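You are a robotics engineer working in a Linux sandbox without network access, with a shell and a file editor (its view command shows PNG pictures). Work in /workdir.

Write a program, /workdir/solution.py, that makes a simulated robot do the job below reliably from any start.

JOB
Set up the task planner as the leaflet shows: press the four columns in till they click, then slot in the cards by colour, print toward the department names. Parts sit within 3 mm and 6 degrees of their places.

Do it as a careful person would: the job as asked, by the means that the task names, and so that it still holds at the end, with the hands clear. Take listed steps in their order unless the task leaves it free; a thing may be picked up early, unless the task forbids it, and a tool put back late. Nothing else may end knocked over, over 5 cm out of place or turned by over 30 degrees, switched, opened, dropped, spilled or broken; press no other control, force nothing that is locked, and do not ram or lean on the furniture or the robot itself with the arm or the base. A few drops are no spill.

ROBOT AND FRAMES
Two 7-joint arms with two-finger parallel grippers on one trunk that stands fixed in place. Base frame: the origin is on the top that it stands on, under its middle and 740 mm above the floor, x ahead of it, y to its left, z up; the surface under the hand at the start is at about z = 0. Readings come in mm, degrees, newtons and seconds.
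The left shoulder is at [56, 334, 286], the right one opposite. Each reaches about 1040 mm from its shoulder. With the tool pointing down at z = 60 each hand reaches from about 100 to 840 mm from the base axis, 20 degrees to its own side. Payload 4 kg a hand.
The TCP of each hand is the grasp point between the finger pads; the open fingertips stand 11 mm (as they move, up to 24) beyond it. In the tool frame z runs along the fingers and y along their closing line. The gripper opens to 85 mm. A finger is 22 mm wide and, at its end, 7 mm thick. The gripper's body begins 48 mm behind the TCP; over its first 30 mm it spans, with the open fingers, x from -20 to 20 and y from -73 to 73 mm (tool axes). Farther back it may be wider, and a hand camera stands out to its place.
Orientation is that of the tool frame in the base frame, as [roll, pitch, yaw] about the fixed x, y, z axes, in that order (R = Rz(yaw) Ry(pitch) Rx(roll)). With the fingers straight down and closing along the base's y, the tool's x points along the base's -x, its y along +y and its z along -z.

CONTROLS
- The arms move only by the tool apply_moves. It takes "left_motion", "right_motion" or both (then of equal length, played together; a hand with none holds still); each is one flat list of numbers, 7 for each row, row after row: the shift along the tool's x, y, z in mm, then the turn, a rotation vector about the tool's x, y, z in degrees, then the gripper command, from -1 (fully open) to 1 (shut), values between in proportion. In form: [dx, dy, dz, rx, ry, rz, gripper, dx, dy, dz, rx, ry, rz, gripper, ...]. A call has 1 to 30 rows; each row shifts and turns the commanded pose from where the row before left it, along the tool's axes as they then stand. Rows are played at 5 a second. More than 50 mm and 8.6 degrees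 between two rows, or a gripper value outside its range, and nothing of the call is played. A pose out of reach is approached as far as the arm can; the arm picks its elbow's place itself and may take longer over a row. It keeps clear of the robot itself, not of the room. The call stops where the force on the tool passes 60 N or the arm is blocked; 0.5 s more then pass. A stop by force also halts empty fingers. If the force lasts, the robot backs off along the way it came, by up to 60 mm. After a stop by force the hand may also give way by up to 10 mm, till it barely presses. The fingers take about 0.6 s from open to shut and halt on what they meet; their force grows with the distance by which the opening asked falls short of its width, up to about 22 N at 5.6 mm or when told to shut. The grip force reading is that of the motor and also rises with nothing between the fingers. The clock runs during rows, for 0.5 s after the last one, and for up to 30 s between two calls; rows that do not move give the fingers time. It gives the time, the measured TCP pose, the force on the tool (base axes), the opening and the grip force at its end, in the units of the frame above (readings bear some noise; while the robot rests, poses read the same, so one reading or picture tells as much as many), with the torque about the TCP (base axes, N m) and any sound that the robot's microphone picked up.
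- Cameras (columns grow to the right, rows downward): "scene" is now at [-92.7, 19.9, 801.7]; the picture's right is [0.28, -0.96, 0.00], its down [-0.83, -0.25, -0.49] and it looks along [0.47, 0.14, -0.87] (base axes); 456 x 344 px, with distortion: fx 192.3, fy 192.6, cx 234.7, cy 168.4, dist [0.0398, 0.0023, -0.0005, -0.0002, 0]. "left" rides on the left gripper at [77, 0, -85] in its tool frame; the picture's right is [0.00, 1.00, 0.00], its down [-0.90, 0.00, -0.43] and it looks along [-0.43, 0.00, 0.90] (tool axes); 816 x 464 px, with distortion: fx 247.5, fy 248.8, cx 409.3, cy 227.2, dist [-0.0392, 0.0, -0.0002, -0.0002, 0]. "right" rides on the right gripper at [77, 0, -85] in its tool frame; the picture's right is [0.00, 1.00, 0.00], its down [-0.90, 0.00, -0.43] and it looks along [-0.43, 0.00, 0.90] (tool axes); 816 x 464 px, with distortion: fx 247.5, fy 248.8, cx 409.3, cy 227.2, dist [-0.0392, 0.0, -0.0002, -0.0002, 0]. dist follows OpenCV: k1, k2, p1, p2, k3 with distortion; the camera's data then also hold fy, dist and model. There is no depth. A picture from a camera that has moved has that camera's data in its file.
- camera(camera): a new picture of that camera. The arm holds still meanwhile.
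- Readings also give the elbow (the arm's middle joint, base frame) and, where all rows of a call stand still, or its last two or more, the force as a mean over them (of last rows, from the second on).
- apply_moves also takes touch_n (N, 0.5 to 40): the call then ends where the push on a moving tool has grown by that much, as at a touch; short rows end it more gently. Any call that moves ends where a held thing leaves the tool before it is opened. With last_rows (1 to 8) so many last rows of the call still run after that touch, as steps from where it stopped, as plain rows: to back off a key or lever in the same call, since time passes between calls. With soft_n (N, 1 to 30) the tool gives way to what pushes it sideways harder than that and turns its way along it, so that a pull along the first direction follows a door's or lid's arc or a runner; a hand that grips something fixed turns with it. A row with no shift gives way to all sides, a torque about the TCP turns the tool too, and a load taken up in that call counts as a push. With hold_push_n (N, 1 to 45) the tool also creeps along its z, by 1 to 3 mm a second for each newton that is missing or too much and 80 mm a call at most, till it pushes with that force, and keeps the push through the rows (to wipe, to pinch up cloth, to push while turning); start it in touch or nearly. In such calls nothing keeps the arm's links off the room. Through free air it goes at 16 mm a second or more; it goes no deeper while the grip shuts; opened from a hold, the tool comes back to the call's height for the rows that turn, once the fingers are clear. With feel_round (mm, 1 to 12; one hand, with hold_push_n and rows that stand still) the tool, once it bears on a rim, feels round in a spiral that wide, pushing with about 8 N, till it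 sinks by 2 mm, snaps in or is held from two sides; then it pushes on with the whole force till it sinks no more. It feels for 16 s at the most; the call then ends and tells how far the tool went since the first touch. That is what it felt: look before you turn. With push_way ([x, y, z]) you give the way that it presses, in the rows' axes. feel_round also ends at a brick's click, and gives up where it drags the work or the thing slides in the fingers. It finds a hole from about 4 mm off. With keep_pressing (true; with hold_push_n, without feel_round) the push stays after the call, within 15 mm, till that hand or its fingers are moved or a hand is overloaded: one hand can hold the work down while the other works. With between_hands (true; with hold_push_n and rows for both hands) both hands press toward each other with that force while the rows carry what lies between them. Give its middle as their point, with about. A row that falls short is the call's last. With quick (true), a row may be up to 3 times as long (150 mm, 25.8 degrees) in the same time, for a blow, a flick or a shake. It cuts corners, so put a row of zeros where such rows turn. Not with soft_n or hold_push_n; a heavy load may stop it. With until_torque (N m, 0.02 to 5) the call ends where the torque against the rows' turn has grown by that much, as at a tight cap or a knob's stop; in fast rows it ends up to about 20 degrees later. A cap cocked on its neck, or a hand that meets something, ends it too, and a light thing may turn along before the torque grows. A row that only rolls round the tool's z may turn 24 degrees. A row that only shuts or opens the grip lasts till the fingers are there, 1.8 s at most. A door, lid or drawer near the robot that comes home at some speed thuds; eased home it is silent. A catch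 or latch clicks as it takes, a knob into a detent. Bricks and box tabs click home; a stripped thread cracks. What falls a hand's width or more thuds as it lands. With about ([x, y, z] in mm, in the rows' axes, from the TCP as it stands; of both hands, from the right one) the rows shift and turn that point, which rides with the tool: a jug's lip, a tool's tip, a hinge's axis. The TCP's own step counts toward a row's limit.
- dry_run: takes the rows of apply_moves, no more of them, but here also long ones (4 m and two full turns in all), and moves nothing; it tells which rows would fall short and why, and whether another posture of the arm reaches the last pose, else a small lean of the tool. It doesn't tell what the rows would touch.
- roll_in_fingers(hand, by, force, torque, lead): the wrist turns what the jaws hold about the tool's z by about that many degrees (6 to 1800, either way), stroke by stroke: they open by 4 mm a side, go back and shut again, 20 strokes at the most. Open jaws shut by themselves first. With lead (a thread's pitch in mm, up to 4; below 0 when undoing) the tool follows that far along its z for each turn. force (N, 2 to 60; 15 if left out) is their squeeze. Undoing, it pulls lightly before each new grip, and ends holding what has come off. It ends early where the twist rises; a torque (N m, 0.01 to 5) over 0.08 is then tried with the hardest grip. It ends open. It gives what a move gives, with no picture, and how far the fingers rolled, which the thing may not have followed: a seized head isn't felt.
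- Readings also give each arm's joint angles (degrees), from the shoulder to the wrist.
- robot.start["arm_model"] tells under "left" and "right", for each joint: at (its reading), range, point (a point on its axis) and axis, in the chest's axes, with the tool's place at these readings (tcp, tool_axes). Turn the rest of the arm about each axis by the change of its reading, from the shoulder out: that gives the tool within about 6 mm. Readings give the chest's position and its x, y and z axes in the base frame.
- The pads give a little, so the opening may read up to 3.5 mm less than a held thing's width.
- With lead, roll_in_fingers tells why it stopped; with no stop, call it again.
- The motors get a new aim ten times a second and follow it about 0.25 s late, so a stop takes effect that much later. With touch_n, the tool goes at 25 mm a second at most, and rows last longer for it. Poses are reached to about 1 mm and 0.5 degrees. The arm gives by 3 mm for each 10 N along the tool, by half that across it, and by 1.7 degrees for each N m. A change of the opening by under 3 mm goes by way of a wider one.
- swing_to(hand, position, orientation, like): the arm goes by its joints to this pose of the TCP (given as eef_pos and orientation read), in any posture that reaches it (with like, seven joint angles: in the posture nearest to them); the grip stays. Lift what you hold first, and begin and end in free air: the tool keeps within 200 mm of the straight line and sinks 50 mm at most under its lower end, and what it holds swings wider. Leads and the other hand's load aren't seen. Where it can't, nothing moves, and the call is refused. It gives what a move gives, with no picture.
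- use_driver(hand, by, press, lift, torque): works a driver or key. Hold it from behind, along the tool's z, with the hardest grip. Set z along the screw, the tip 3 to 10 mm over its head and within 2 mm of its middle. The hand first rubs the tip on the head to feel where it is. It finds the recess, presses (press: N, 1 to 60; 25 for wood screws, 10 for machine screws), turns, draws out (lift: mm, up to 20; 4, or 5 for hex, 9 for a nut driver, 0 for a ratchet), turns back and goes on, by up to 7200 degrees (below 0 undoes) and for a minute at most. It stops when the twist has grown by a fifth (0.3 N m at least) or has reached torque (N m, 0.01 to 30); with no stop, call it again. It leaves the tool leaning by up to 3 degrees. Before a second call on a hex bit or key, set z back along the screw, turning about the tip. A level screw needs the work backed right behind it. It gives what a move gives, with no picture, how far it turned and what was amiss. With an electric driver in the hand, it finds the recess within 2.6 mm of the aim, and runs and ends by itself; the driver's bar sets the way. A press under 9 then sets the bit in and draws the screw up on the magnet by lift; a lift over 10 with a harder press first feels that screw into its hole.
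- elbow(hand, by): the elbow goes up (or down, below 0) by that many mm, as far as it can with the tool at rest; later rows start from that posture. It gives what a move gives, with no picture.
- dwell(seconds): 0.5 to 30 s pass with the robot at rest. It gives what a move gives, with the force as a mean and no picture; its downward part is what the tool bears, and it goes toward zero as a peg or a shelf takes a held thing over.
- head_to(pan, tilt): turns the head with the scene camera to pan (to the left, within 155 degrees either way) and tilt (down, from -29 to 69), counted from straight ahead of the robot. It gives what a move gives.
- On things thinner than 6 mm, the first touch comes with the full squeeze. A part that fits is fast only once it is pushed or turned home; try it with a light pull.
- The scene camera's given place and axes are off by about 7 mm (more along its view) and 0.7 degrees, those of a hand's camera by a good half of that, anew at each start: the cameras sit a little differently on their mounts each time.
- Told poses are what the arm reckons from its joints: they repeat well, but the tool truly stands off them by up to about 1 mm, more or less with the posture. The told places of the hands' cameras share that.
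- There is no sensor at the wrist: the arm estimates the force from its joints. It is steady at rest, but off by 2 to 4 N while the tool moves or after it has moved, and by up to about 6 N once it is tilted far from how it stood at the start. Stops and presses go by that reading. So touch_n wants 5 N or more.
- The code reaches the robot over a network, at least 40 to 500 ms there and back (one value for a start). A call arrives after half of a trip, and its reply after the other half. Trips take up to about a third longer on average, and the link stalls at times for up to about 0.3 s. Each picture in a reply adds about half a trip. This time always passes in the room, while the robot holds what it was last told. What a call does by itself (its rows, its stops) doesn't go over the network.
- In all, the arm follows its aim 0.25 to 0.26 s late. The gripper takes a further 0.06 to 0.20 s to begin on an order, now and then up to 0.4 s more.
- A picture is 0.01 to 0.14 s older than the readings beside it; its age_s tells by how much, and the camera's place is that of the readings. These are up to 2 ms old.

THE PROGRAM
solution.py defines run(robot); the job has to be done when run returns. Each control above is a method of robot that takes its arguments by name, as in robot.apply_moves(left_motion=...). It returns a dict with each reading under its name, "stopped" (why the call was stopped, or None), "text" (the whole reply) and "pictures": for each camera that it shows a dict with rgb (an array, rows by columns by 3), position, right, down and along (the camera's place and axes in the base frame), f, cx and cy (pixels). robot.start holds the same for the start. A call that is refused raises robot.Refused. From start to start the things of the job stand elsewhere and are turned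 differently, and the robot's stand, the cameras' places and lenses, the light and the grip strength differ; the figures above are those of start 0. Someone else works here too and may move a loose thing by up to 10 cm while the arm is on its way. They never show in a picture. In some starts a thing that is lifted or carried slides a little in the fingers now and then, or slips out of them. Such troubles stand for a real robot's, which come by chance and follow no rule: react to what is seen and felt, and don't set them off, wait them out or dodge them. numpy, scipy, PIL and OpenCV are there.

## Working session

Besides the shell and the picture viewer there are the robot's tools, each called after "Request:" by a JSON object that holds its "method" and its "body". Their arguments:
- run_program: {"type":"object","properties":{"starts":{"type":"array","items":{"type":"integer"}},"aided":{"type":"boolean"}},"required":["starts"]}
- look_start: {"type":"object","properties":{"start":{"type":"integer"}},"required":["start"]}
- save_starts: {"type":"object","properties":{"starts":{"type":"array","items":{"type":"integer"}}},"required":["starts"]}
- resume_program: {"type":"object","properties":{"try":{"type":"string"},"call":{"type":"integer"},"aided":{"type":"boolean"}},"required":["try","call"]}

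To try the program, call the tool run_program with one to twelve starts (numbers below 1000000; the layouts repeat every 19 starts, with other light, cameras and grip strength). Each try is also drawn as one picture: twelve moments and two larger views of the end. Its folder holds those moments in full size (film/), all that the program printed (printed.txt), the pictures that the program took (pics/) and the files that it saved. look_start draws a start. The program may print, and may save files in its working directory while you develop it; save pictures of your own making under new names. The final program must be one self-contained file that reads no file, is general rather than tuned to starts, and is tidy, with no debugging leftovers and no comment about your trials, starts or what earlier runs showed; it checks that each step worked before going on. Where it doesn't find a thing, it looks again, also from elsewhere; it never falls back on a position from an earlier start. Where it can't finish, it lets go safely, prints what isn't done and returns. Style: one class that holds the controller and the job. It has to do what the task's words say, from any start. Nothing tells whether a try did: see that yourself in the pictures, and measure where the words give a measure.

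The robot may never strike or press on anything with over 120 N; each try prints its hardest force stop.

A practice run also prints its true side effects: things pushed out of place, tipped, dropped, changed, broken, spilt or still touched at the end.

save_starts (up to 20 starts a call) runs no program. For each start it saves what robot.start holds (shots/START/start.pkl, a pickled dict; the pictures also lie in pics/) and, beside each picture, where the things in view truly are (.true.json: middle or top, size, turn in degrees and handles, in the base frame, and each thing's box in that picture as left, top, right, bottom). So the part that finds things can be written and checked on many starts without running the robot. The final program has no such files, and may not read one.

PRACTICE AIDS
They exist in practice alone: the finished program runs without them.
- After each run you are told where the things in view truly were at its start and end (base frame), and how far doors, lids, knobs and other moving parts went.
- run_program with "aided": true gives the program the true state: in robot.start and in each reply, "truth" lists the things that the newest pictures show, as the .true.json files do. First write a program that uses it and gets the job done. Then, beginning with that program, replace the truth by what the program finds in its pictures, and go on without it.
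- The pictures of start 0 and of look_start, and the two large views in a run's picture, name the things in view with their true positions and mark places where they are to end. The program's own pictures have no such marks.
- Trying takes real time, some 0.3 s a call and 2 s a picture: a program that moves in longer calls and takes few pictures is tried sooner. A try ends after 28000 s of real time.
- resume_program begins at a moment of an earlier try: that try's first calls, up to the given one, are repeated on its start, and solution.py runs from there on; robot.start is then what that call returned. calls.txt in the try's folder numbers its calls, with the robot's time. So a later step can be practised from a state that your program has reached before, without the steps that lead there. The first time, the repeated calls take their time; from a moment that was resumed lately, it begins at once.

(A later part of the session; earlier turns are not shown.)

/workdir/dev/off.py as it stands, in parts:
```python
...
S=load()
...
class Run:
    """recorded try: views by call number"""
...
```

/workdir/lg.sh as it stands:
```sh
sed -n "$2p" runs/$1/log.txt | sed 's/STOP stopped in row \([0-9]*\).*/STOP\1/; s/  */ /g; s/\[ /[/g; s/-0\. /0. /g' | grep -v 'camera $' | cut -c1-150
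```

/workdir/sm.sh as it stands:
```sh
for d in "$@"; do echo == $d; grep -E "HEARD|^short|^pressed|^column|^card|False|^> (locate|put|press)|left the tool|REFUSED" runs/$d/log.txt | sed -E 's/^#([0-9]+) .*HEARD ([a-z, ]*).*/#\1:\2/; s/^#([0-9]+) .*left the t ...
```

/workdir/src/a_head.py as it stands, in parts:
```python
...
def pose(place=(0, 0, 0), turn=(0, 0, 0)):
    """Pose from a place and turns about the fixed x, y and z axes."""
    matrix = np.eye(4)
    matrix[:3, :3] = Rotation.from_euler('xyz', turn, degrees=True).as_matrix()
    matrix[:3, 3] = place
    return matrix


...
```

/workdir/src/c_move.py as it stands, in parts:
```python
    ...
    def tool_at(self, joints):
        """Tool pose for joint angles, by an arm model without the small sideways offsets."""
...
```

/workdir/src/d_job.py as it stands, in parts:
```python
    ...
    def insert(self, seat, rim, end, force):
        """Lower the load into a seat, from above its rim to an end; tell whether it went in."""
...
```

View /workdir/start0/pics/000_scene.png

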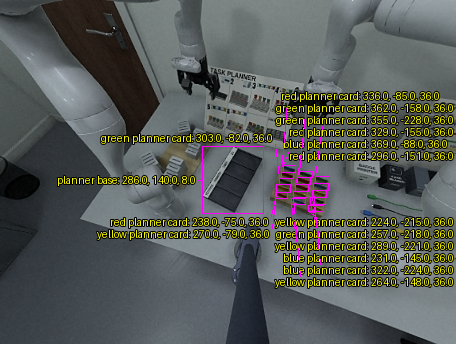

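```bash
cd /workdir && cat > t31.py <<'E'
import sys; sys.path.insert(0,'dev')
from off import *
from scipy.spatial.transform import Rotation as R
for name in ['014_start4','014_start5']:
    r=Run(name); j=r.j; last=None; seen=set()
    print(name, j.shoulder, j.limits, j.links)
    for i,(n,k,res) in enumerate(r.rec):
        if n=='swing_to' and k['hand']=='left':
            T=S.pose(k['position'],k['orientation']); tilt=np.degrees(np.arccos(-T[2,2]))
            if isinstance(res,str):
                key=tuple(np.round(k['position'],-1))+tuple(np.round(last['left_eef_pos'],-1))
                if key not in seen:
                    seen.add(key); print(i+1,'REF from',np.round(last['left_eef_pos']),np.round(last['left_joint angles']),'to',np.round(k['position']),'tilt %.0f'%tilt,np.round(k['like']),res[-60:] if len(seen)<2 else '')
            elif tilt>25 and k['position'][2]<400 and i>150: print(i+1,'ok  from',np.round(last['left_eef_pos']),np.round(last['left_joint angles']),'to',np.round(k['position']),'tilt %.0f'%tilt,np.round(k['like']),np.round(res['left_joint angles']))
        if isinstance(res,dict) and 'left_eef_pos' in res: last=res
E
python3 t31.py | sed 's/\. / /g; s/  */ /g; s/\.\]/]/g' | cut -c1-230
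```

```text
014_start4 [ 59.87 329.92 285.7 ] [175 126 175 145 175 117 175] [420.78 314.41 309.3 ]
214 ok from [207 467 181] [-38 4 3 130 2 56 10] to [366 146 161] tilt 25 [ 2 18 -10 124 -34 42 -69] [ 3 18 -9 123 -34 42 -68]
311 ok from [193 492 195] [-53 3 -6 128 4 59 16] to [281 299 196] tilt 35 [-40 12 -10 130 -29 63 -35] [-39 12 -10 130 -29 63 -35]
321 ok from [282 299 236] [-39 7 -9 126 -28 72 -39] to [140 460 235] tilt 35 [-51 11 -10 120 9 83 8] [-48 12 -6 120 9 83 9]
356 ok from [132 457 236] [-49 11 -6 121 9 82 10] to [280 291 235] tilt 35 [-39 6 -10 127 -29 71 -40] [-37 7 -7 127 -29 71 -39]
373 ok from [278 300 236] [-38 7 -7 126 -28 72 -37] to [140 460 235] tilt 35 [-51 12 -10 120 9 83 8] [-49 12 -7 120 9 83 9]
391 ok from [258 278 201] [ 4 -6 -9 134 -1 52 84] to [191 226 228] tilt 30 [ 83 -12 -10 142 28 65 52] [ 81 -12 -12 142 28 64 54]
397 ok from [252 218 201] [ 26 -3 -4 132 -0 52 -113] to [297 243 198] tilt 30 [ 8 24 -10 108 -2 79 -11] [ 6 24 -11 107 -1 78 -11]
403 ok from [257 250 201] [ 6 -4 -14 133 -1 52 56] to [199 204 228] tilt 30 [ 82 -10 -10 141 31 62 56] [ 79 -10 -12 140 31 62 57]
409 ok from [273 191 201] [ 35 1 2 127 0 52 -137] to [306 231 198] tilt 30 [ 2 23 -10 108 -9 76 -22] [ 2 24 -8 108 -9 77 -21]
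415 ok from [278 248 201] [ 3 -1 -17 130 -1 52 97] to [226 204 198] tilt 30 [ 72 -1 -10 141 35 55 49] [ 62 -1 -19 141 36 55 50]
421 ok from [251 193 201] [ 34 -1 -2 130 0 52 -99] to [302 202 198] tilt 30 [ 20 26 -10 103 2 81 -5] [ 20 26 -10 103 2 81 -5]
427 ok from [267 251 201] [ 9 -3 -10 131 -1 52 76] to [225 207 198] tilt 30 [ 73 -4 -10 143 36 54 52] [ 69 -4 -14 143 37 53 52]
433 ok from [261 191 201] [ 37 -0 2 129 -0 52 -118] to [306 217 198] tilt 30 [ 11 25 -10 105 -3 79 -14] [ 11 26 -9 104 -3 80 -13]
439 ok from [257 250 201] [ 9 -4 -12 132 -1 52 56] to [198 204 228] tilt 30 [ 82 -11 -10 141 31 62 57] [ 80 -10 -11 140 31 62 58]
445 ok from [271 191 200] [ 35 1 2 128 0 51 -137] to [305 230 198] tilt 30 [ 2 23 -10 108 -9 76 -21] [ 2 24 -10 108 -8 76 -21]
451 ok from [278 248 200] [ 3 -1 -17 130 -0 51 96] to [226 204 198] tilt 30 [ 73 -2 -10 141 35 55 49] [ 53 -1 -28 141 36 54 50]
457 ok from [251 194 202] [ 26 -1 -9 130 -0 52 -98] to [301 202 198] tilt 30 [ 20 26 -10 103 2 81 -5] [ 20 26 -10 103 3 81 -5]
463 ok from [267 250 201] [ 8 -3 -12 131 -1 52 76] to [225 207 198] tilt 30 [ 73 -4 -10 143 36 54 52] [ 66 -4 -16 143 36 53 54]
469 ok from [261 190 201] [ 35 -0 0 129 0 51 -118] to [305 216 198] tilt 30 [ 11 25 -10 105 -3 79 -14] [ 10 26 -11 104 -3 80 -14]
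475 ok from [258 250 201] [ 9 -4 -12 132 -1 52 56] to [199 204 227] tilt 30 [ 82 -10 -10 141 31 62 57] [ 79 -10 -12 140 31 62 58]
481 ok from [272 191 201] [ 35 1 2 128 0 52 -137] to [305 230 198] tilt 30 [ 2 23 -10 108 -9 76 -21] [ 3 24 -8 108 -9 76 -21]
487 ok from [278 248 201] [ 5 -1 -15 130 -0 52 97] to [226 204 198] tilt 30 [ 73 -2 -10 142 36 55 49] [ 55 -1 -26 141 36 54 50]
493 ok from [250 194 201] [ 28 -1 -8 130 -0 52 -99] to [301 202 198] tilt 30 [ 20 26 -10 103 2 81 -5] [ 19 27 -11 103 3 81 -5]
499 ok from [267 251 201] [ 8 -3 -12 131 -1 52 76] to [199 199 228] tilt 30 [ 81 -7 -10 139 30 63 53] [ 78 -7 -12 138 30 63 54]
505 ok from [261 191 202] [ 38 -0 4 129 0 52 -118] to [305 217 198] tilt 30 [ 11 25 -10 105 -3 79 -14] [ 11 26 -9 104 -3 80 -13]
511 ok from [258 251 201] [ 7 -4 -13 133 -1 52 57] to [198 205 227] tilt 30 [ 82 -11 -10 141 31 62 57] [ 79 -11 -12 141 31 61 58]
517 ok from [272 192 200] [ 34 1 1 128 0 52 -137] to [305 231 198] tilt 30 [ 2 23 -10 108 -9 76 -21] [ 2 24 -9 108 -9 77 -21]
523 ok from [278 248 201] [ 4 -1 -16 130 -0 52 97] to [226 204 198] tilt 30 [ 72 -2 -10 142 36 55 49] [ 55 -1 -26 141 36 54 50]
529 ok from [251 194 201] [ 28 -1 -8 130 0 52 -99] to [302 202 198] tilt 30 [ 20 26 -10 103 2 81 -5] [ 20 26 -11 103 3 81 -5]
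535 ok from [267 251 202] [ 9 -3 -11 132 -1 52 77] to [199 199 228] tilt 30 [ 81 -8 -10 139 30 63 53] [ 77 -8 -13 138 30 63 54]
541 ok from [261 191 201] [ 37 -0 3 129 0 51 -118] to [306 216 198] tilt 30 [ 11 25 -10 105 -3 79 -14] [ 11 26 -9 104 -3 80 -13]
547 ok from [258 251 201] [ 7 -4 -13 132 -1 52 56] to [198 205 227] tilt 30 [ 82 -10 -10 141 31 62 56] [ 78 -10 -12 140 31 62 58]
553 ok from [272 192 200] [ 34 1 1 128 0 51 -137] to [305 231 198] tilt 30 [ 2 23 -10 108 -9 76 -21] [ 2 23 -9 108 -9 76 -21]
559 ok from [278 248 201] [ 7 -1 -13 130 -0 52 97] to [226 204 198] tilt 30 [ 73 -2 -10 142 36 55 49] [ 58 -1 -24 141 36 54 50]
565 ok from [250 194 201] [ 30 -1 -5 130 -0 52 -99] to [301 202 198] tilt 30 [ 20 26 -10 103 2 81 -5] [ 19 26 -11 103 3 81 -5]
571 ok from [267 251 201] [ 9 -3 -11 132 -1 52 76] to [199 199 228] tilt 30 [ 81 -8 -10 139 30 63 53] [ 77 -7 -13 138 30 63 54]
577 ok from [261 190 201] [ 37 -0 3 129 0 52 -118] to [305 216 198] tilt 30 [ 11 25 -10 105 -3 79 -14] [ 12 26 -9 104 -3 80 -13]
583 ok from [258 251 201] [ 9 -4 -12 132 -1 52 55] to [198 204 227] tilt 30 [ 82 -10 -10 141 31 62 56] [ 80 -10 -12 140 31 62 57]
589 ok from [272 192 200] [ 35 1 2 128 -0 51 -137] to [305 231 198] tilt 30 [ 1 23 -10 109 -9 76 -22] [ 1 24 -11 108 -8 76 -22]
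595 ok from [278 248 201] [ 5 -1 -15 130 -1 52 97] to [226 204 198] tilt 30 [ 73 -2 -10 142 35 55 49] [ 55 -1 -26 141 36 54 50]
601 ok from [250 193 201] [ 28 -1 -8 130 0 52 -99] to [301 202 198] tilt 30 [ 20 26 -10 103 2 81 -5] [ 19 27 -11 103 3 81 -5]
677 ok from [178 517 194] [-37 0 19 130 3 54 25] to [311 293 196] tilt 25 [-28 8 -10 128 -26 57 -50] [-26 9 -7 127 -26 58 -49]
751 ok from [176 564 194] [-63 9 -5 121 6 59 25] to [318 296 194] tilt 45 [-73 32 -55 124 -17 58 126] [-72 34 -55 122 -15 58 124]
764 REF from [319 297 290] [-80 23 -61 114 -21 76 122] to [136 580 289] tilt 45 [ -13 38 65 96 1 96 -127] it found no way there; nothing moved
767 REF from [358 290 359] [-76 21 -62 101 -24 86 114] to [148 618 359] tilt 45 [ -21 35 60 81 5 108 -125] 
768 REF from [358 290 359] [-76 21 -62 101 -24 86 114] to [116 512 234] tilt 45 [ -2 43 75 113 -6 85 -123] 
769 REF from [358 290 359] [-76 21 -62 101 -24 86 114] to [136 580 234] tilt 45 [ -14 44 65 101 -5 88 -125] 
770 REF from [358 290 359] [-76 21 -62 101 -24 86 114] to [136 580 289] tilt 45 [ -13 38 65 96 1 96 -127] 
783 ok from [358 290 359] [-76 21 -62 101 -24 86 114] to [148 618 359] tilt 45 [ -21 35 60 81 5 108 -125] [ -20 34 61 82 6 109 -125]
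794 ok from [176 556 258] [-70 -4 -6 120 -1 64 -73] to [113 511 234] tilt 45 [ -2 42 75 114 -5 84 -123] [ 0 41 77 115 -4 84 -123]
804 REF from [176 556 258] [-68 -4 -4 120 -0 64 -74] to [245 304 234] tilt 45 [-99 27 -75 130 -14 66 125] 
806 ok from [179 562 258] [-68 -3 -4 119 -0 64 -74] to [318 293 234] tilt 45 [-77 27 -60 121 -19 65 124] [-76 30 -60 120 -17 64 122]
843 ok from [358 291 360] [-77 22 -65 101 -23 86 112] to [245 306 199] tilt 45 [-93 33 -70 132 -10 58 123] [-92 35 -68 130 -8 58 122]
871 ok from [358 291 360] [-81 28 -76 100 -17 83 105] to [148 618 359] tilt 45 [ -20 35 60 81 5 108 -125] [ -19 34 61 82 6 108 -125]
879 ok from [213 519 257] [-64 -5 -11 121 -1 64 53] to [114 511 234] tilt 45 [ -1 42 75 114 -5 84 -124] [ 0 40 77 115 -4 84 -123]
886 ok from [212 519 257] [-62 -6 -10 121 -1 64 53] to [114 511 234] tilt 45 [ -1 42 75 114 -5 84 -124] [ 0 41 78 115 -4 84 -123]
896 REF from [175 556 257] [-72 -4 -8 120 -1 64 -73] to [245 305 234] tilt 45 [-98 28 -75 129 -14 66 125] 
898 ok from [179 562 258] [-72 -3 -8 119 -0 64 -74] to [318 295 234] tilt 45 [-77 28 -60 121 -19 65 124] [-76 30 -59 119 -17 65 122]
935 ok from [358 291 360] [-77 22 -66 100 -22 85 112] to [246 306 199] tilt 45 [-93 33 -70 132 -10 59 123] [-91 36 -68 130 -8 58 122]
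966 ok from [358 291 360] [-80 28 -75 100 -17 83 105] to [247 306 199] tilt 45 [-92 33 -70 132 -10 59 123] [-91 36 -68 130 -7 58 122]
993 ok from [358 291 360] [-80 28 -76 100 -17 83 105] to [147 618 359] tilt 45 [ -20 35 60 81 5 108 -125] [ -19 34 62 82 6 108 -125]
1004 ok from [175 556 258] [-72 -4 -8 120 -0 64 -74] to [115 511 234] tilt 45 [ -1 42 75 114 -5 84 -124] [ 0 41 77 115 -4 84 -123]
1011 ok from [212 519 258] [-59 -6 -7 121 -1 64 52] to [115 512 234] tilt 45 [ -1 42 75 114 -5 84 -124] [ 0 41 77 115 -4 84 -123]
1018 ok from [212 519 258] [-64 -5 -11 121 -1 64 53] to [247 305 234] tilt 45 [-98 28 -75 129 -14 66 124] [-95 30 -72 127 -12 66 124]
1049 ok from [358 291 360] [-80 28 -74 100 -17 83 106] to [248 306 199] tilt 45 [-92 34 -70 132 -9 59 123] [-91 36 -68 130 -7 59 121]
1078 ok from [358 292 360] [-80 28 -76 100 -17 83 105] to [148 618 359] tilt 45 [ -20 35 60 81 5 108 -125] [ -19 34 60 83 7 108 -126]
1089 ok from [176 556 257] [-70 -4 -7 120 -0 64 -73] to [114 511 234] tilt 45 [ -1 42 75 114 -5 84 -124] [ 0 41 77 115 -4 84 -123]
1096 ok from [212 518 258] [-63 -6 -11 121 -1 64 53] to [248 304 234] tilt 45 [-97 28 -75 129 -13 66 124] [-95 31 -72 127 -11 66 123]
014_start5 [ 59.87 330.12 285.7 ] [175 126 175 145 175 117 175] [420.85 314.4 309.7 ]
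69 REF from [347 241 368] [ 86 22 63 91 14 97 -117] to [372 56 297] tilt 35 [ 7 47 -55 63 10 109 129] it found no way there; nothing moved
94 REF from [309 253 299] [ 89 20 58 106 15 86 -127] to [372 56 297] tilt 35 [ 7 47 -55 63 10 109 129] /workdir/t31.py:9: RuntimeWarning: invalid value encountered in arccos
  T=S.pose(k['position'],k['orientation']); tilt=np.degrees(np.arccos(-T[2,2]))
```

```bash
cd /workdir && cat > t31.py <<'E'
import sys; sys.path.insert(0,'dev')
from off import *
for name in ['014_start4','014_start5','014_start2','014_start3']:
    r=Run(name); j=r.j; last=None; seen=set(); oks=[]
    for i,(n,k,res) in enumerate(r.rec):
        if n=='swing_to' and k['hand']=='left':
            a=np.array(last['left_joint angles']); b=np.array(k['like'])
            P=np.array([j.tool_at(a+s*(b-a))[:3,3] for s in np.linspace(0,1,41)])
            d=P[-1]-P[0]; t=((P-P[0])@d/(d@d+1e-9)).clip(0,1); dev=np.linalg.norm(P-P[0]-t[:,None]*d,axis=1).max(); sink=min(P[0,2],P[-1,2])-P[:,2].min()
            if isinstance(res,str):
                key=(round(dev,-1),round(sink,-1))
                if key not in seen: seen.add(key); print(name,i+1,'REF dev %.0f sink %.0f'%(dev,sink),np.round(a),np.round(b))
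            else: oks.append((dev,sink))
        if isinstance(res,dict) and 'left_eef_pos' in res: last=res
    oks=np.array(oks); print(name,'ok dev',np.sort(oks[:,0])[-8:].round(),'sink',np.sort(oks[:,1])[-8:].round())
E
python3 t31.py | sed 's/\. / /g; s/  */ /g; s/\.\]/]/g' | cut -c1-230; sh sm.sh 014_start5; sh lg.sh 014_start5 95,175
```

```text
014_start4 764 REF dev 99 sink 91 [-80 23 -61 114 -21 76 122] [ -13 38 65 96 1 96 -127]
014_start4 767 REF dev 117 sink 97 [-76 21 -62 101 -24 86 114] [ -21 35 60 81 5 108 -125]
014_start4 768 REF dev 109 sink 60 [-76 21 -62 101 -24 86 114] [ -2 43 75 113 -6 85 -123]
014_start4 770 REF dev 111 sink 75 [-76 21 -62 101 -24 86 114] [ -13 38 65 96 1 96 -127]
014_start4 804 REF dev 53 sink 37 [-68 -4 -4 120 -0 64 -74] [-99 27 -75 130 -14 66 125]
014_start4 824 REF dev 107 sink 100 [-82 23 -64 114 -21 75 121] [ -11 41 70 97 -1 96 -123]
014_start4 829 REF dev 119 sink 84 [-77 22 -65 101 -23 86 112] [ -11 41 70 97 -1 96 -123]
014_start4 862 REF dev 121 sink 115 [-86 30 -74 113 -14 73 112] [ -11 41 70 97 -1 96 -123]
014_start4 865 REF dev 136 sink 117 [-81 28 -76 100 -17 83 105] [ -20 35 60 81 5 108 -125]
014_start4 866 REF dev 133 sink 99 [-81 28 -76 100 -17 83 105] [ -11 41 70 97 -1 96 -123]
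014_start4 921 REF dev 120 sink 85 [-77 22 -66 100 -22 85 112] [ -11 40 70 97 -1 96 -123]
014_start4 984 REF dev 121 sink 115 [-86 30 -75 113 -14 73 112] [ -11 40 70 97 -1 96 -123]
014_start4 1038 REF dev 135 sink 116 [-80 28 -74 100 -17 83 106] [ -20 35 60 81 5 108 -125]
014_start4 ok dev [ 96 97 99 117 136 137 137 220] sink [ 42 42 42 42 97 117 118 118]
014_start5 69 REF dev 58 sink 45 [ 86 22 63 91 14 97 -117] [ 7 47 -55 63 10 109 129]
014_start5 94 REF dev 64 sink 60 [ 89 20 58 106 15 86 -127] [ 7 47 -55 63 10 109 129]
014_start5 ok dev [46 47 51 57 60 62 74 77] sink [ 5 7 9 11 17 18 55 76]
014_start2 ok dev [ 79 79 87 102 103 105 106 126] sink [ 4 5 6 7 9 15 26 39]
014_start3 ok dev [ 73 74 79 82 95 99 102 130] sink [ 1 3 5 6 9 10 32 33]
== 014_start5
locate_cards | column 3 t-35. R R R R R insert False put_back | column 3 t-35. R #96:thud insert False | column 3 t-35. sight False locate_columns find_columns False [164.5 488.8 6.5 -4. 3.2 131.6] [370.8 408.6 5.4 -0.4 -0. -90.6] [371.3 503.1 5.3 -0.5 0.3 -90.3] find_columns False [164.3 489.2 5.4 -4.7 3.2 131.3] [371. 407.9 5.4 -0.1 -0.3 -90.3] [371.4 503.1 5.4 -0.3 0.3 -90.3] find_columns False [371.2 408.9 5.8 0. 0.3 -90.3] [164.8 489. 6.1 -4.7 2.9 131.1] [371.5 503.2 5.4 -0.2 0.3 -90.3] find_columns False [164.4 489.4 5.6 -4.9 3.2 131.3] [370.9 503. 5.9 -0.5 0.2 -90.5] find_columns False [164.4 489. 5.9 -4.6 2.4 131.5] [370.9 503. 5.9 -0.5 0.2 -90.5] find_columns False [371.7 409.2 6.7 0.1 0.4 -90.4] [164.4 489. 5.9 -4.6 2.4 131.5] [371. 503.1 5.6 -0.7 0.2 -90.5] find_columns False [371.7 409.2 6.7 0.1 0.4 -90.4] [164.5 488.5 6.9 -4.4 3.1 131.6] [371. 503.1 5.6 -0.7 0.2 -90.5] find_columns False [371.7 409.2 6.7 0.1 0.4 -90.4] [371. 503.1 5.6 -0.6 0.2 -90.5] [164.5 488.5 6.9 -4.4 3.1 131.6] find_columns False [371.7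 409.2 6.7 0.1 0.4 -90.4] [371.2 503.1 6. -0. 0.1 -90.4] [164.5 488.5 6.9 -4.4 3.1 131.6] find_columns False [371.7 409.2 6.7 0.1 0.4 -90.4] [371.2 503.1 6. -0. 0.1 -90.4] [164.4 487.3 6.4 -4.1 3.1 131.3] find_columns False [371.7 409.2 6.7 0.1 0.4 -90.4] [371.2 503.1 6. -0. 0.1 -90.4] [164.4 487.3 6.4 -4.1 3.1 131.3] find_columns False [371.7 409.2 6.7 0.1 0.4 -90.4] [371.2 503.1 6. -0. 0.1 -90.4] [164.4 487.3 6.4 -4.1 3.1 131.3] find_columns False [371.7 409.2 6.7 0.1 0.4 -90.4] [371.2 503.1 6. -0. 0.1 -90.4] [164.4 487.3 6.4 -4.1 3.1 131.3] 
< read_leaflet rybg rrgy ybgg b-yr
 fit grey 0.71 [1.2 0.2 1.3 0.1 -1.7 0.1]
 fit grey 0.98 [-0.4 -0.4 2.1 -0.1 0.4 0.2]
 fit grey 0.98 [-4.8 -3.5 2.3 -4.1 3.5 0.4]
 fit grey 0.91 [0. -4. 0.4 -3.2 0.2 -0.3]
< find_columns True [371.3 407. 5.3 0.1 -1.7 -91.2] [371.5 503.1 6.1 -0.1 0.4 -90.4] [164.6 488.5 6.3 -4.1 3.5 131.4] [176.3 324.6 4.4 -3.2 0.2 -176. 
STATE 51
column 3 [176.3 324.6 4.4 -3.2 0.2 -176. ] [0. 24.1 71.9 -180. -35. -90. ]
#52 apply 4 t 138.40 [422.5 111.7 230. ] F [-0.1 -0.1 -0.8] o 72.30 
#53 swing 0 t 150.30 [310.3 257.8 188.5] F [-1.1 -0.5 1.6] o 72.30 J [85 32 56 118 6 65 -126] 
#54 apply 6 t 152.50 [178.2 295.4 189.2] F [0.3 -0.8 0.4] o 72.30 
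#55 apply 2 t 153.60 [178.3 295.4 164.9] F [-0.8 -1.2 0.1] o 72.30 
 fit grey 0.96 [1.4 0.7 -1.4 -0.8 0. 0. ]
#57 apply 4 t 155.90 [177.1 293.5 123.2] F [0.2 -1.3 1.1] o 72.30 
 fit grey 0.96 [0.2 0.4 -0.1 -0.1 -0.8 0. ]
< sight True
#59 apply 3 t 157.90 [177.8 293. 117.9] F [-1. -0.9 0.5] o 72.30 
#60 apply 12 8 t 161.10 [177.8 292.2 72.4] F [-0.7 -1.5 1.5] o 72.30 
#61 apply 4 t 163.10 [177.9 292.7 72.4] F [0.3 -1.6 0.6] o 55.90 
#62 apply 7 t 165.20 [177.4 292.8 122.1] F [-0.6 0.1 -1.3] o 55.90 
< pick True
#63 apply 4 t 166.80 [177.8 292.1 208.5] F [-0.6 -0.9 -1.5] o 55.90 
#64 apply 2 t 168.00 [177.4 292.7 243.6] F [0.1 -1.6 -1. ] o 55.90 
#65 apply 6 t 170.00 [308.4 253. 243.7] F [-0.8 -1. 0.2] o 55.90 
#66 apply 3 t 171.40 [308. 252.6 299.3] F [0. -0.6 -1.7] o 55.90 
#67 apply 3 t 172.80 [308.3 252.7 369.4] F [-0.4 -0.5 -2.4] o 55.90 
#68 apply 2 t 173.90 [347.1 241.4 368.2] F [-0.3 0.1 -0.7] o 55.90 
#69 swing_to REFUSED it found no way there; nothing moved
#70 swing_to REFUSED it found no way there; nothing moved
#71 swing_to REFUSED it found no way there; nothing moved
#72 swing_to REFUSED it found no way there; nothing moved
#73 swing_to REFUSED it found no way there; nothing moved
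< insert False
> put_back
#74 swing 0 t 179.50 [177.6 293.4 209. ] F [0.8 -0.9 -0.6] o 55.90 J [122 27 83 134 4 69 -129] 
#75 apply 5 t 181.30 [178. 293.3 122.7] F [-0.8 -1.6 -0.3] o 55.90 
#76 apply 3 t 182.70 [178.1 293.2 117.8] F [-0.5 -0.9 0.1] o 55.90 
#77 apply 28 6 t 187.80 [177.3 293.6 79.6] F [0. 0.2 2.2] o 55.90 STOP22
> release
#78 apply 4 t 189.60 [177.3 293.6 79.6] F [0.1 -0.8 1.7] o 64.50 
#79 apply 4 t 191.20 [177.4 293.3 109.2] F [-0.5 -1.6 0. ] o 64.70 
column 3 [174.8 323.5 2.8 -4.1 -0.5 -176. ] [0. 24.1 71.9 -180. -35. -90. ]
#80 apply 4 t 194.60 [177.2 293.5 109. ] F [-0.7 -1.9 -1. ] o 72.80 
#81 apply 4 t 196.10 [176.9 293.6 162.7] F [0.1 -1. 0.5] o 72.80 
 fit grey 0.88 [1.2 0. 0.5 0.5 0.2 0. ]
#83 apply 3 t 198.10 [175.8 294.8 123. ] F [0.4 -2.2 1.1] o 72.80 
 fit grey 0.91 [-0.2 -0.5 -0.4 -0.6 -0.2 0. ]
< sight True
#85 apply 3 t 200.20 [175.8 294.3 117.8] F [-0.4 -0.9 0.4] o 72.80 
#86 apply 2 t 201.40 [177. 293.9 117.6] F [-0.9 -1.1 1.8] o 72.80 
#87 apply 12 8 t 204.60 [176.9 292.7 72.2] F [0.2 -1.1 0.7] o 72.80 
#88 apply 4 t 206.50 [176.8 292.9 72.1] F [-0.7 -1. 0.4] o 55.90 
#89 apply 7 t 208.70 [176.6 293. 122. ] F [-0.3 -1.1 -2. ] o 55.90 
< pick True
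#90 apply 4 t 210.30 [176.6 292.7 209.5] F [-0.6 -0.3 -2.1] o 55.90 
#91 apply 2 t 212.60 [176.9 292.9 244.2] F [-0.7 -1.1 -1.2] o 55.90 
#92 apply 6 t 214.60 [309.4 252.6 243.3] F [-0.5 -1. 0.2] o 55.90 
#93 apply 3 t 216.10 [308.8 252.9 298.9] F [-0.1 -2.1 -1.3] o 55.90 
#94 swing_to REFUSED it found no way there; nothing moved
#95 apply 3 t 217.80 [308.5 252.7 368.2] F [-0.7 -1.7 -1.4] o 55.90 
#96 apply 2 t 219.10 [347.1 241. 368.3] F [-0.5 -0.7 0.6] o 45.50 HEARD thud 
< insert False
column 3 [173.8 323.9 2.9 -4.2 -0.5 -176. ] [0. 24.1 71.9 -180. -35. -90. ]
#97 apply 4 t 222.70 [347.2 241.5 368.1] F [-1.4 -2.4 0.6] o 72.30 
#98 swing 0 t 225.70 [176.5 293.6 162.5] F [0.6 -1.5 0.8] o 72.30 J [112 33 72 138 -2 59 -127] 
#99 apply 2 t 226.90 [176.8 293.3 162.6] F [0.9 -2.1 0.6] o 72.30 
 fit grey 0.14 [0.3 -4.8 0.8 0.1 0.1 0.5]
< sight False
> locate_columns
#101 apply 2 t 228.70 [177.1 293. 189.2] F [-0.7 -1.6 -0.6] o 72.30 
#102 swing 0 t 237.60 [266.3 430.2 258. ] F [-0.3 -0.2 -1.1] o 72.30 J [-35 -7 -8 123 -1 64 28] 
#103 apply 2 t 238.80 [266.3 430.1 257.8] F [0.1 -0.3 -1.8] o 72.30 
 fit grey 0.99 [-6. -4. 2.5 -4. 3.2 1.2]
 fit grey 0.94 [0. -0.2 1.4 -0.4 0. 0.3]
 fit grey 0.96 [0.2 -0.3 1.3 -0.5 0.3 0.3]
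```

```bash
cd /workdir && cat t22.py; echo ------; cat t28.py; echo ------; cat t30.py
```

```text
import sys; sys.path.insert(0,'dev')
from off import *
def gd(g):
    z=g[:3,2]; h=S.bearing(g[:,1])-90; return f"h{(round(h)+90)%360-90} t{np.degrees(np.arcsin(z@S.direction(h))):.0f}"
for i in map(int,sys.argv[1:]) if sys.argv[1:] else range(19):
    j=job(i); j.mount,j.planner,j.leaflet,j.columns,j.cards,j.rack=pickle.load(open(f'data/state2_{i}.pkl','rb')); t=time.time()
    tr=pickle.load(open(f'data/s{i}.pkl','rb'))['truth']
    j.cards=[NS(pose=S.pose((*c['centre'][:2],65),(0,0,c['yaw'])),colour=c['name'].split()[0],boxes=S.CARD_BOXES,width=2) for c in tr if 'card' in c['name']]
    j.rack=[NS(pose=c.pose,boxes=[S.RACK_BOX]) for c in j.cards]
    j.pattern={(p,3-r):dict(r='red',y='yellow',b='blue',g='green')[c] for r,row in enumerate('rybg rrgy ybgg b-yr'.split()) for p,c in enumerate(row) if c!='-'}
    out=[]
    while j.columns:
        q=[]; f=j.plan; spy(j,'plan',q)
        try: p,c,g=j.next_column()
        except RuntimeError as e: out.append('FAIL %s'%[xyyaw(c.pose).round() for c in j.columns]); break
        finally: del j.plan
        e=[x[0] for x in q[0] if x[1] is c][0]
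        out.append(f"p{p} r{np.hypot(*(c.pose[:2,3]-j.shoulder[:2])):.0f} {gd(g)} y{(g@[0,0,9.4,1])[1]:.0f} e{e:.0f}"); j.add_to_planner(c,S.column_seat(p)); j.filled.append(p)
    print(i,' | '.join(out),round(time.time()-t)); out=[]; t=time.time(); j.columns=[]
    for p in range(4):
        if p not in j.filled: j.planner.boxes+=S.shifted(S.COLUMN_BOXES,S.column_seat(p)[:3,3])
    for slot in sorted(j.pattern,key=lambda s:(-s[1],s[0])):
        e,c,g=j.next_card(slot)
        if np.isinf(e): out.append(f'FAIL{slot}'); continue
        out.append(f"{gd(g)} e{e:.0f}"); j.add_to_planner(c,S.card_seat(*slot)); j.slotted.append(slot)
    print('    ','|'.join(out),round(time.time()-t))
------
import sys; sys.path.insert(0,'dev')
from off import *
r=Run(sys.argv[1]); j=r.j
L=[i for i in r.find('< look_holding') if i>r.find('card')[0]]
out=[]
for i in L:
    k=i-1
    while not r.log[k].startswith('#'): k-=1
    n=int(r.log[k].split()[0][1:]); c=max(k for k in r.find('card') if k<i); a=np.array(re.findall(r'\[([^\]]*)\]',r.log[c])[1].split(),float); g=S.pose(a[:3],a[3:])
    v=r.view(n); P=v.tool@np.linalg.inv(g)
    T=[t for t in r.rec[n-1][2]['truth'] if 'card' in t['name'] and np.linalg.norm(t['centre']-S.carry(P,(0,0,-29)))<12]
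    if not T: continue
    t=T[0]; e=S.carry(np.linalg.inv(P),t['centre'])-(0,0,-29)
    card=NS(pose=P,colour=t['name'].split()[0],boxes=S.CARD_BOXES,edges=S.held_card_edges()); j.load=None
    q=j.fit(card,[v],(5,1,.01,.01,.01,.01),(10,5,3,2)); d=(np.linalg.inv(P)@card.pose)[:3,3]; s=np.sign(j.eye(v,P)[0])
    print(n,card.colour[0],'tilt',a[4],'z',round(v.tool[2,3]),'true',e*(s,1,1),t['tilt'],'fit',d[:2]*(s,1),round(q,2)); out.append(np.r_[(d-e)[:2]*(s,1),e[2]])
out=np.array(out); print(out.mean(0),out.std(0))
------
import sys; sys.path.insert(0,'dev')
from off import *
def arr(l,k): a=np.array(re.findall(r'\[([^\]]*)\]',l)[k].split(),float); return S.pose(a[:3],a[3:])
for name in sys.argv[1:]:
    r=Run(name); print('==',name); heads=sorted(r.find('card ')+r.find('column '))
    for a,b in zip(heads,heads[1:]+[len(r.log)]):
        if 'None' in r.log[a]: continue
        g=arr(r.log[a],1); out=[]; kind=r.log[a].split()[0]; t0=None
        for i in range(a,b):
            l=r.log[i]
            if l.startswith('< pick'): t0=float(re.search(r' t (\S+)',r.log[i-1]).group(1)); out.append('' if 'True' in l else 'PICKFAIL '+r.log[i-2][-30:]+'/'+r.log[i-1][-90:])
            if not l.startswith('< look_holding'): continue
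            k=i
            while not r.log[k].startswith('#'): k-=1
            n=int(r.log[k].split()[0][1:]); p=r.rec[n-1][2]['pictures']['left']; cam=S.pose(p['position']); cam[:3,:3]=np.c_[p['right'],p['down'],p['along']]
            P=cam@np.linalg.inv(S.CAMERA_MOUNT)@np.linalg.inv(g); c=(0,0,-29) if kind=='card' else (0,0,42)
            T=[t for t in r.rec[n-1][2].get('truth',[]) if kind in t['name'] and np.linalg.norm(t['centre']-S.carry(P,c))<22]
            est=g@np.linalg.inv(arr(l,0)); e2=np.r_[S.carry(est,c)-c,S.Rotation.from_matrix(est[:3,:3]).as_euler('xyz',degrees=True)]
            t=float(re.search(r' t (\S+)',r.log[k-1]).group(1)) if ' t ' in r.log[k-1] else 0
            e=S.carry(np.linalg.inv(P),T[0]['centre'])-c if T else None
            if kind=='column' or (T and (abs(e[2])>2 or T[0]['tilt']>1 or abs(e[0]-e2[0])>1.6)): out.append(f"\n    +{t-t0:.0f}s true {e.round(1) if T else None} {T[0]['tilt'] if T else ''} est {e2.round(1) if kind=='column' else e2[:2].round(1)} {r.log[i-1].split()[2]}")
        if ''.join(out): print(r.log[a][:11],'tilt',S.Rotation.from_matrix(g[:3,:3]).as_euler('xyz',degrees=True)[1].round(),''.join(out[:6]),[l.split()[1] for l in r.log[a:b] if l.startswith('short')])
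```

```bash
cd /workdir && time python3 t22.py 2>&1 | cut -c1-220 | head -60
```

```text
0 p3 r158 h-90 t20 y16 e8 | p2 r409 h90 t0 y13 e3 | p1 r249 h90 t5 y12 e4 | p0 r319 h-90 t0 y13 e5 2
     h180 t0 e3|h180 t0 e3|h180 t0 e2|h180 t0 e0|h0 t0 e3|h0 t0 e3|h180 t0 e2|h180 t-5 e3|h0 t0 e3|h0 t0 e2|h0 t0 e2|h0 t15 e5|h0 t0 e3|h0 t5 e4|h0 t20 e5 7
1 p3 r237 h-90 t5 y14 e5 | p2 r436 h90 t0 y13 e4 | p1 r260 h90 t5 y12 e4 | p0 r362 h-90 t0 y13 e5 1
     h180 t0 e2|h180 t0 e2|h180 t0 e1|h180 t0 e0|h180 t0 e3|h0 t0 e3|h180 t0 e2|h180 t0 e1|h180 t0 e3|h180 t0 e3|h0 t0 e2|h180 t0 e2|h0 t0 e2|h0 t0 e3|h0 t10 e4 7
2 p3 r147 h-90 t35 y19 e12 | p2 r386 h-90 t0 y13 e5 | p1 r347 h-90 t0 y13 e5 | p0 r144 h90 t30 y8 e10 3
     h180 t0 e0|h180 t0 e0|h180 t0 e0|h180 t0 e0|h180 t0 e1|h180 t0 e0|h180 t0 e0|h180 t0 e0|h180 t0 e1|h180 t0 e0|h180 t0 e0|h180 t0 e0|h180 t0 e1|h180 t0 e0|h180 t0 e0 2
3 p3 r172 h90 t20 y10 e6 | p2 r283 h90 t0 y13 e4 | p1 r323 h-90 t0 y13 e5 | p0 r385 h-90 t0 y13 e5 2
     h180 t0 e0|h180 t0 e0|h180 t0 e0|h180 t0 e0|h180 t0 e0|h180 t0 e0|h180 t0 e0|h180 t0 e0|h180 t0 e0|h180 t0 e0|h180 t0 e0|h180 t0 e0|h180 t15 e5|h180 t0 e0|h180 t0 e0 2
4 p3 r480 h90 t35 y7 e9 | p2 r561 h90 t25 y9 e8 | p1 r686 h90 t0 y13 e2 | p0 r577 h90 t0 y13 e2 2
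     h0 t0 e0|h0 t-5 e4|h0 t10 e3|h0 t25 e6|h0 t0 e0|h0 t0 e0|h0 t10 e3|h0 t35 e9|h0 t-10 e5|h0 t0 e0|h0 t5 e6|h0 t25 e6|h180 t20 e7|h0 t10 e3|h180 t-45 e19 10
5 p3 r116 h90 t-35 y19 e19 | p2 r189 h90 t20 y10 e9 | p1 r356 h-90 t0 y13 e5 | p0 r322 h-90 t0 y13 e5 3
     h180 t0 e0|h180 t0 e0|h180 t0 e0|h180 t0 e0|h180 t0 e0|h180 t0 e0|h180 t0 e0|h180 t0 e0|h180 t0 e0|h180 t0 e0|h180 t0 e0|h180 t0 e0|h180 t0 e0|h180 t0 e0|h180 t0 e0 1
6 p1 r209 h-90 t10 y15 e6 | p0 r355 h-90 t0 y13 e6 | p2 r428 h90 t0 y13 e2 | p3 r271 h90 t0 y13 e3 1
     h180 t0 e3|h180 t0 e2|h180 t0 e1|h180 t0 e0|h180 t0 e2|h180 t0 e1|h180 t0 e0|h180 t0 e0|h180 t0 e2|h180 t0 e1|h180 t0 e0|h180 t0 e0|h180 t0 e1|h180 t0 e0|h180 t0 e0 3
7 p2 r229 h-90 t5 y14 e5 | p3 r370 h-90 t0 y13 e6 | p1 r321 h90 t0 y13 e2 | p0 r496 h90 t5 y12 e4 1
     h180 t10 e3|h180 t0 e0|h180 t0 e0|h180 t0 e0|h180 t5 e1|h180 t0 e0|h180 t0 e0|h180 t0 e0|h180 t0 e0|h180 t0 e0|h180 t0 e0|h180 t0 e0|h180 t0 e0|h180 t0 e0|h180 t0 e0 2
8 p3 r160 h90 t25 y9 e6 | p2 r397 h90 t0 y13 e3 | p1 r245 h90 t10 y11 e5 | p0 r358 h90 t0 y13 e5 1
     h0 t0 e4|h0 t0 e4|h0 t0 e3|h0 t15 e6|h0 t0 e3|h0 t0 e4|h180 t0 e4|h0 t10 e5|h180 t0 e4|h0 t0 e4|h180 t0 e3|h0 t10 e5|h180 t0 e4|h180 t0 e3|h180 t-5 e3 10
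9 p0 r153 h-90 t20 y16 e8 | p1 r289 h90 t0 y13 e2 | p2 r366 h-90 t0 y13 e8 | p3 r411 h90 t10 y11 e5 1
     h0 t0 e3|h180 t0 e2|h180 t0 e2|h180 t-5 e6|h180 t0 e3|h180 t0 e2|h180 t0 e0|h180 t-5 e3|h180 t0 e3|h180 t0 e1|h180 t0 e0|h180 t0 e1|h180 t0 e2|h180 t0 e0|h180 t0 e0 4
10 p0 r172 h-90 t15 y16 e7 | p2 r390 h90 t0 y13 e2 | p3 r332 h90 t0 y13 e3 1
     h180 t0 e0|h180 t0 e0|h180 t0 e0|h180 t0 e0|h180 t0 e0|h180 t0 e0|h180 t0 e0|h180 t0 e0|h180 t0 e1|h180 t0 e0|h180 t0 e0|h180 t0 e0|h180 t20 e6|h180 t0 e0|h180 t0 e0 3
11 p1 r150 h-90 t35 y19 e13 | p0 r414 h-90 t0 y13 e5 | p2 r378 h90 t0 y13 e3 | p3 r215 h90 t25 y9 e9 2
     h180 t0 e0|h180 t0 e0|h180 t0 e0|h180 t0 e0|h180 t0 e0|h180 t0 e0|h180 t0 e0|h180 t0 e0|h180 t0 e0|h180 t0 e0|h180 t0 e0|h180 t0 e0|h180 t0 e0|h180 t0 e0|h180 t0 e0 1
12 p2 r162 h-90 t30 y18 e11 | p1 r365 h-90 t0 y13 e5 | p0 r221 h-90 t15 y16 e9 | p3 r396 h90 t0 y13 e2 1
     h180 t0 e0|h180 t0 e0|h180 t0 e0|h180 t0 e0|h180 t0 e0|h180 t0 e0|h180 t0 e0|h180 t0 e0|h180 t0 e0|h180 t0 e0|h180 t0 e0|h180 t-5 e1|h180 t-5 e1|h180 t0 e0|h180 t0 e0 1
13 p3 r129 h90 t30 y8 e18 | p2 r320 h-90 t0 y13 e5 | p1 r305 h-90 t0 y13 e6 | p0 r361 h-90 t5 y14 e6 1
     h180 t0 e0|h180 t0 e0|h180 t0 e0|h180 t0 e0|h180 t0 e1|h180 t0 e0|h180 t0 e0|h180 t0 e0|h180 t25 e6|h180 t5 e3|h180 t0 e0|h180 t0 e0|h180 t30 e9|h180 t5 e1|h180 t0 e0 5
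14 p1 r179 h90 t20 y10 e5 | p0 r361 h-90 t0 y13 e5 | p2 r426 h90 t0 y13 e3 | p3 r218 h90 t10 y11 e6 1
     h180 t0 e0|h180 t0 e0|h180 t0 e0|h180 t0 e0|h180 t0 e0|h180 t0 e0|h180 t0 e0|h180 t0 e0|h180 t0 e0|h180 t0 e0|h180 t0 e0|h180 t0 e0|h180 t0 e0|h180 t0 e0|h180 t0 e0 1
15 p1 r363 h-90 t5 y14 e4 | p2 r268 h90 t5 y12 e4 | p3 r284 h-90 t0 y13 e5 1
     h180 t0 e0|h180 t0 e0|h180 t0 e0|h180 t0 e0|h180 t15 e4|h180 t0 e0|h180 t0 e0|h180 t0 e0|h180 t25 e7|h180 t10 e3|h180 t0 e0|h180 t0 e0|h180 t30 e10|h180 t5 e1|h180 t0 e0 6
16 p3 r212 h-90 t10 y15 e6 | p2 r438 h90 t0 y13 e4 | p1 r352 h-90 t0 y13 e5 | p0 r239 h90 t10 y11 e5 1
     h180 t5 e1|h180 t0 e0|h180 t0 e0|h180 t0 e0|h180 t5 e1|h180 t0 e0|h180 t0 e0|h180 t0 e0|h180 t0 e0|h180 t0 e0|h180 t0 e0|h180 t0 e0|h180 t0 e0|h180 t0 e0|h180 t0 e0 1
17 p3 r173 h-90 t15 y16 e7 | p2 r370 h90 t0 y13 e3 | p1 r315 h-90 t0 y13 e5 | p0 r221 h-90 t5 y14 e7 1
     h180 t0 e3|h180 t0 e3|h180 t0 e2|h180 t0 e1|h180 t0 e3|h0 t0 e3|h180 t0 e3|h180 t-5 e4|h180 t0 e3|h0 t0 e3|h0 t0 e4|h0 t10 e6|h180 t0 e4|h180 t0 e5|h0 t15 e6 7
18 p2 r160 h90 t30 y8 e8 | p1 r421 h90 t0 y13 e5 | p0 r362 h-90 t0 y13 e5 | p3 r274 h90 t0 y13 e3 1
     h180 t0 e0|h180 t0 e0|h180 t0 e0|h180 t0 e0|h180 t0 e0|h180 t0 e0|h180 t0 e0|h180 t0 e0|h180 t0 e0|h180 t0 e0|h180 t0 e0|h180 t0 e0|h180 t0 e0|h180 t0 e0|h180 t0 e0 1
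real	1m42.263s
user	1m42.050s
sys	0m0.276s
```

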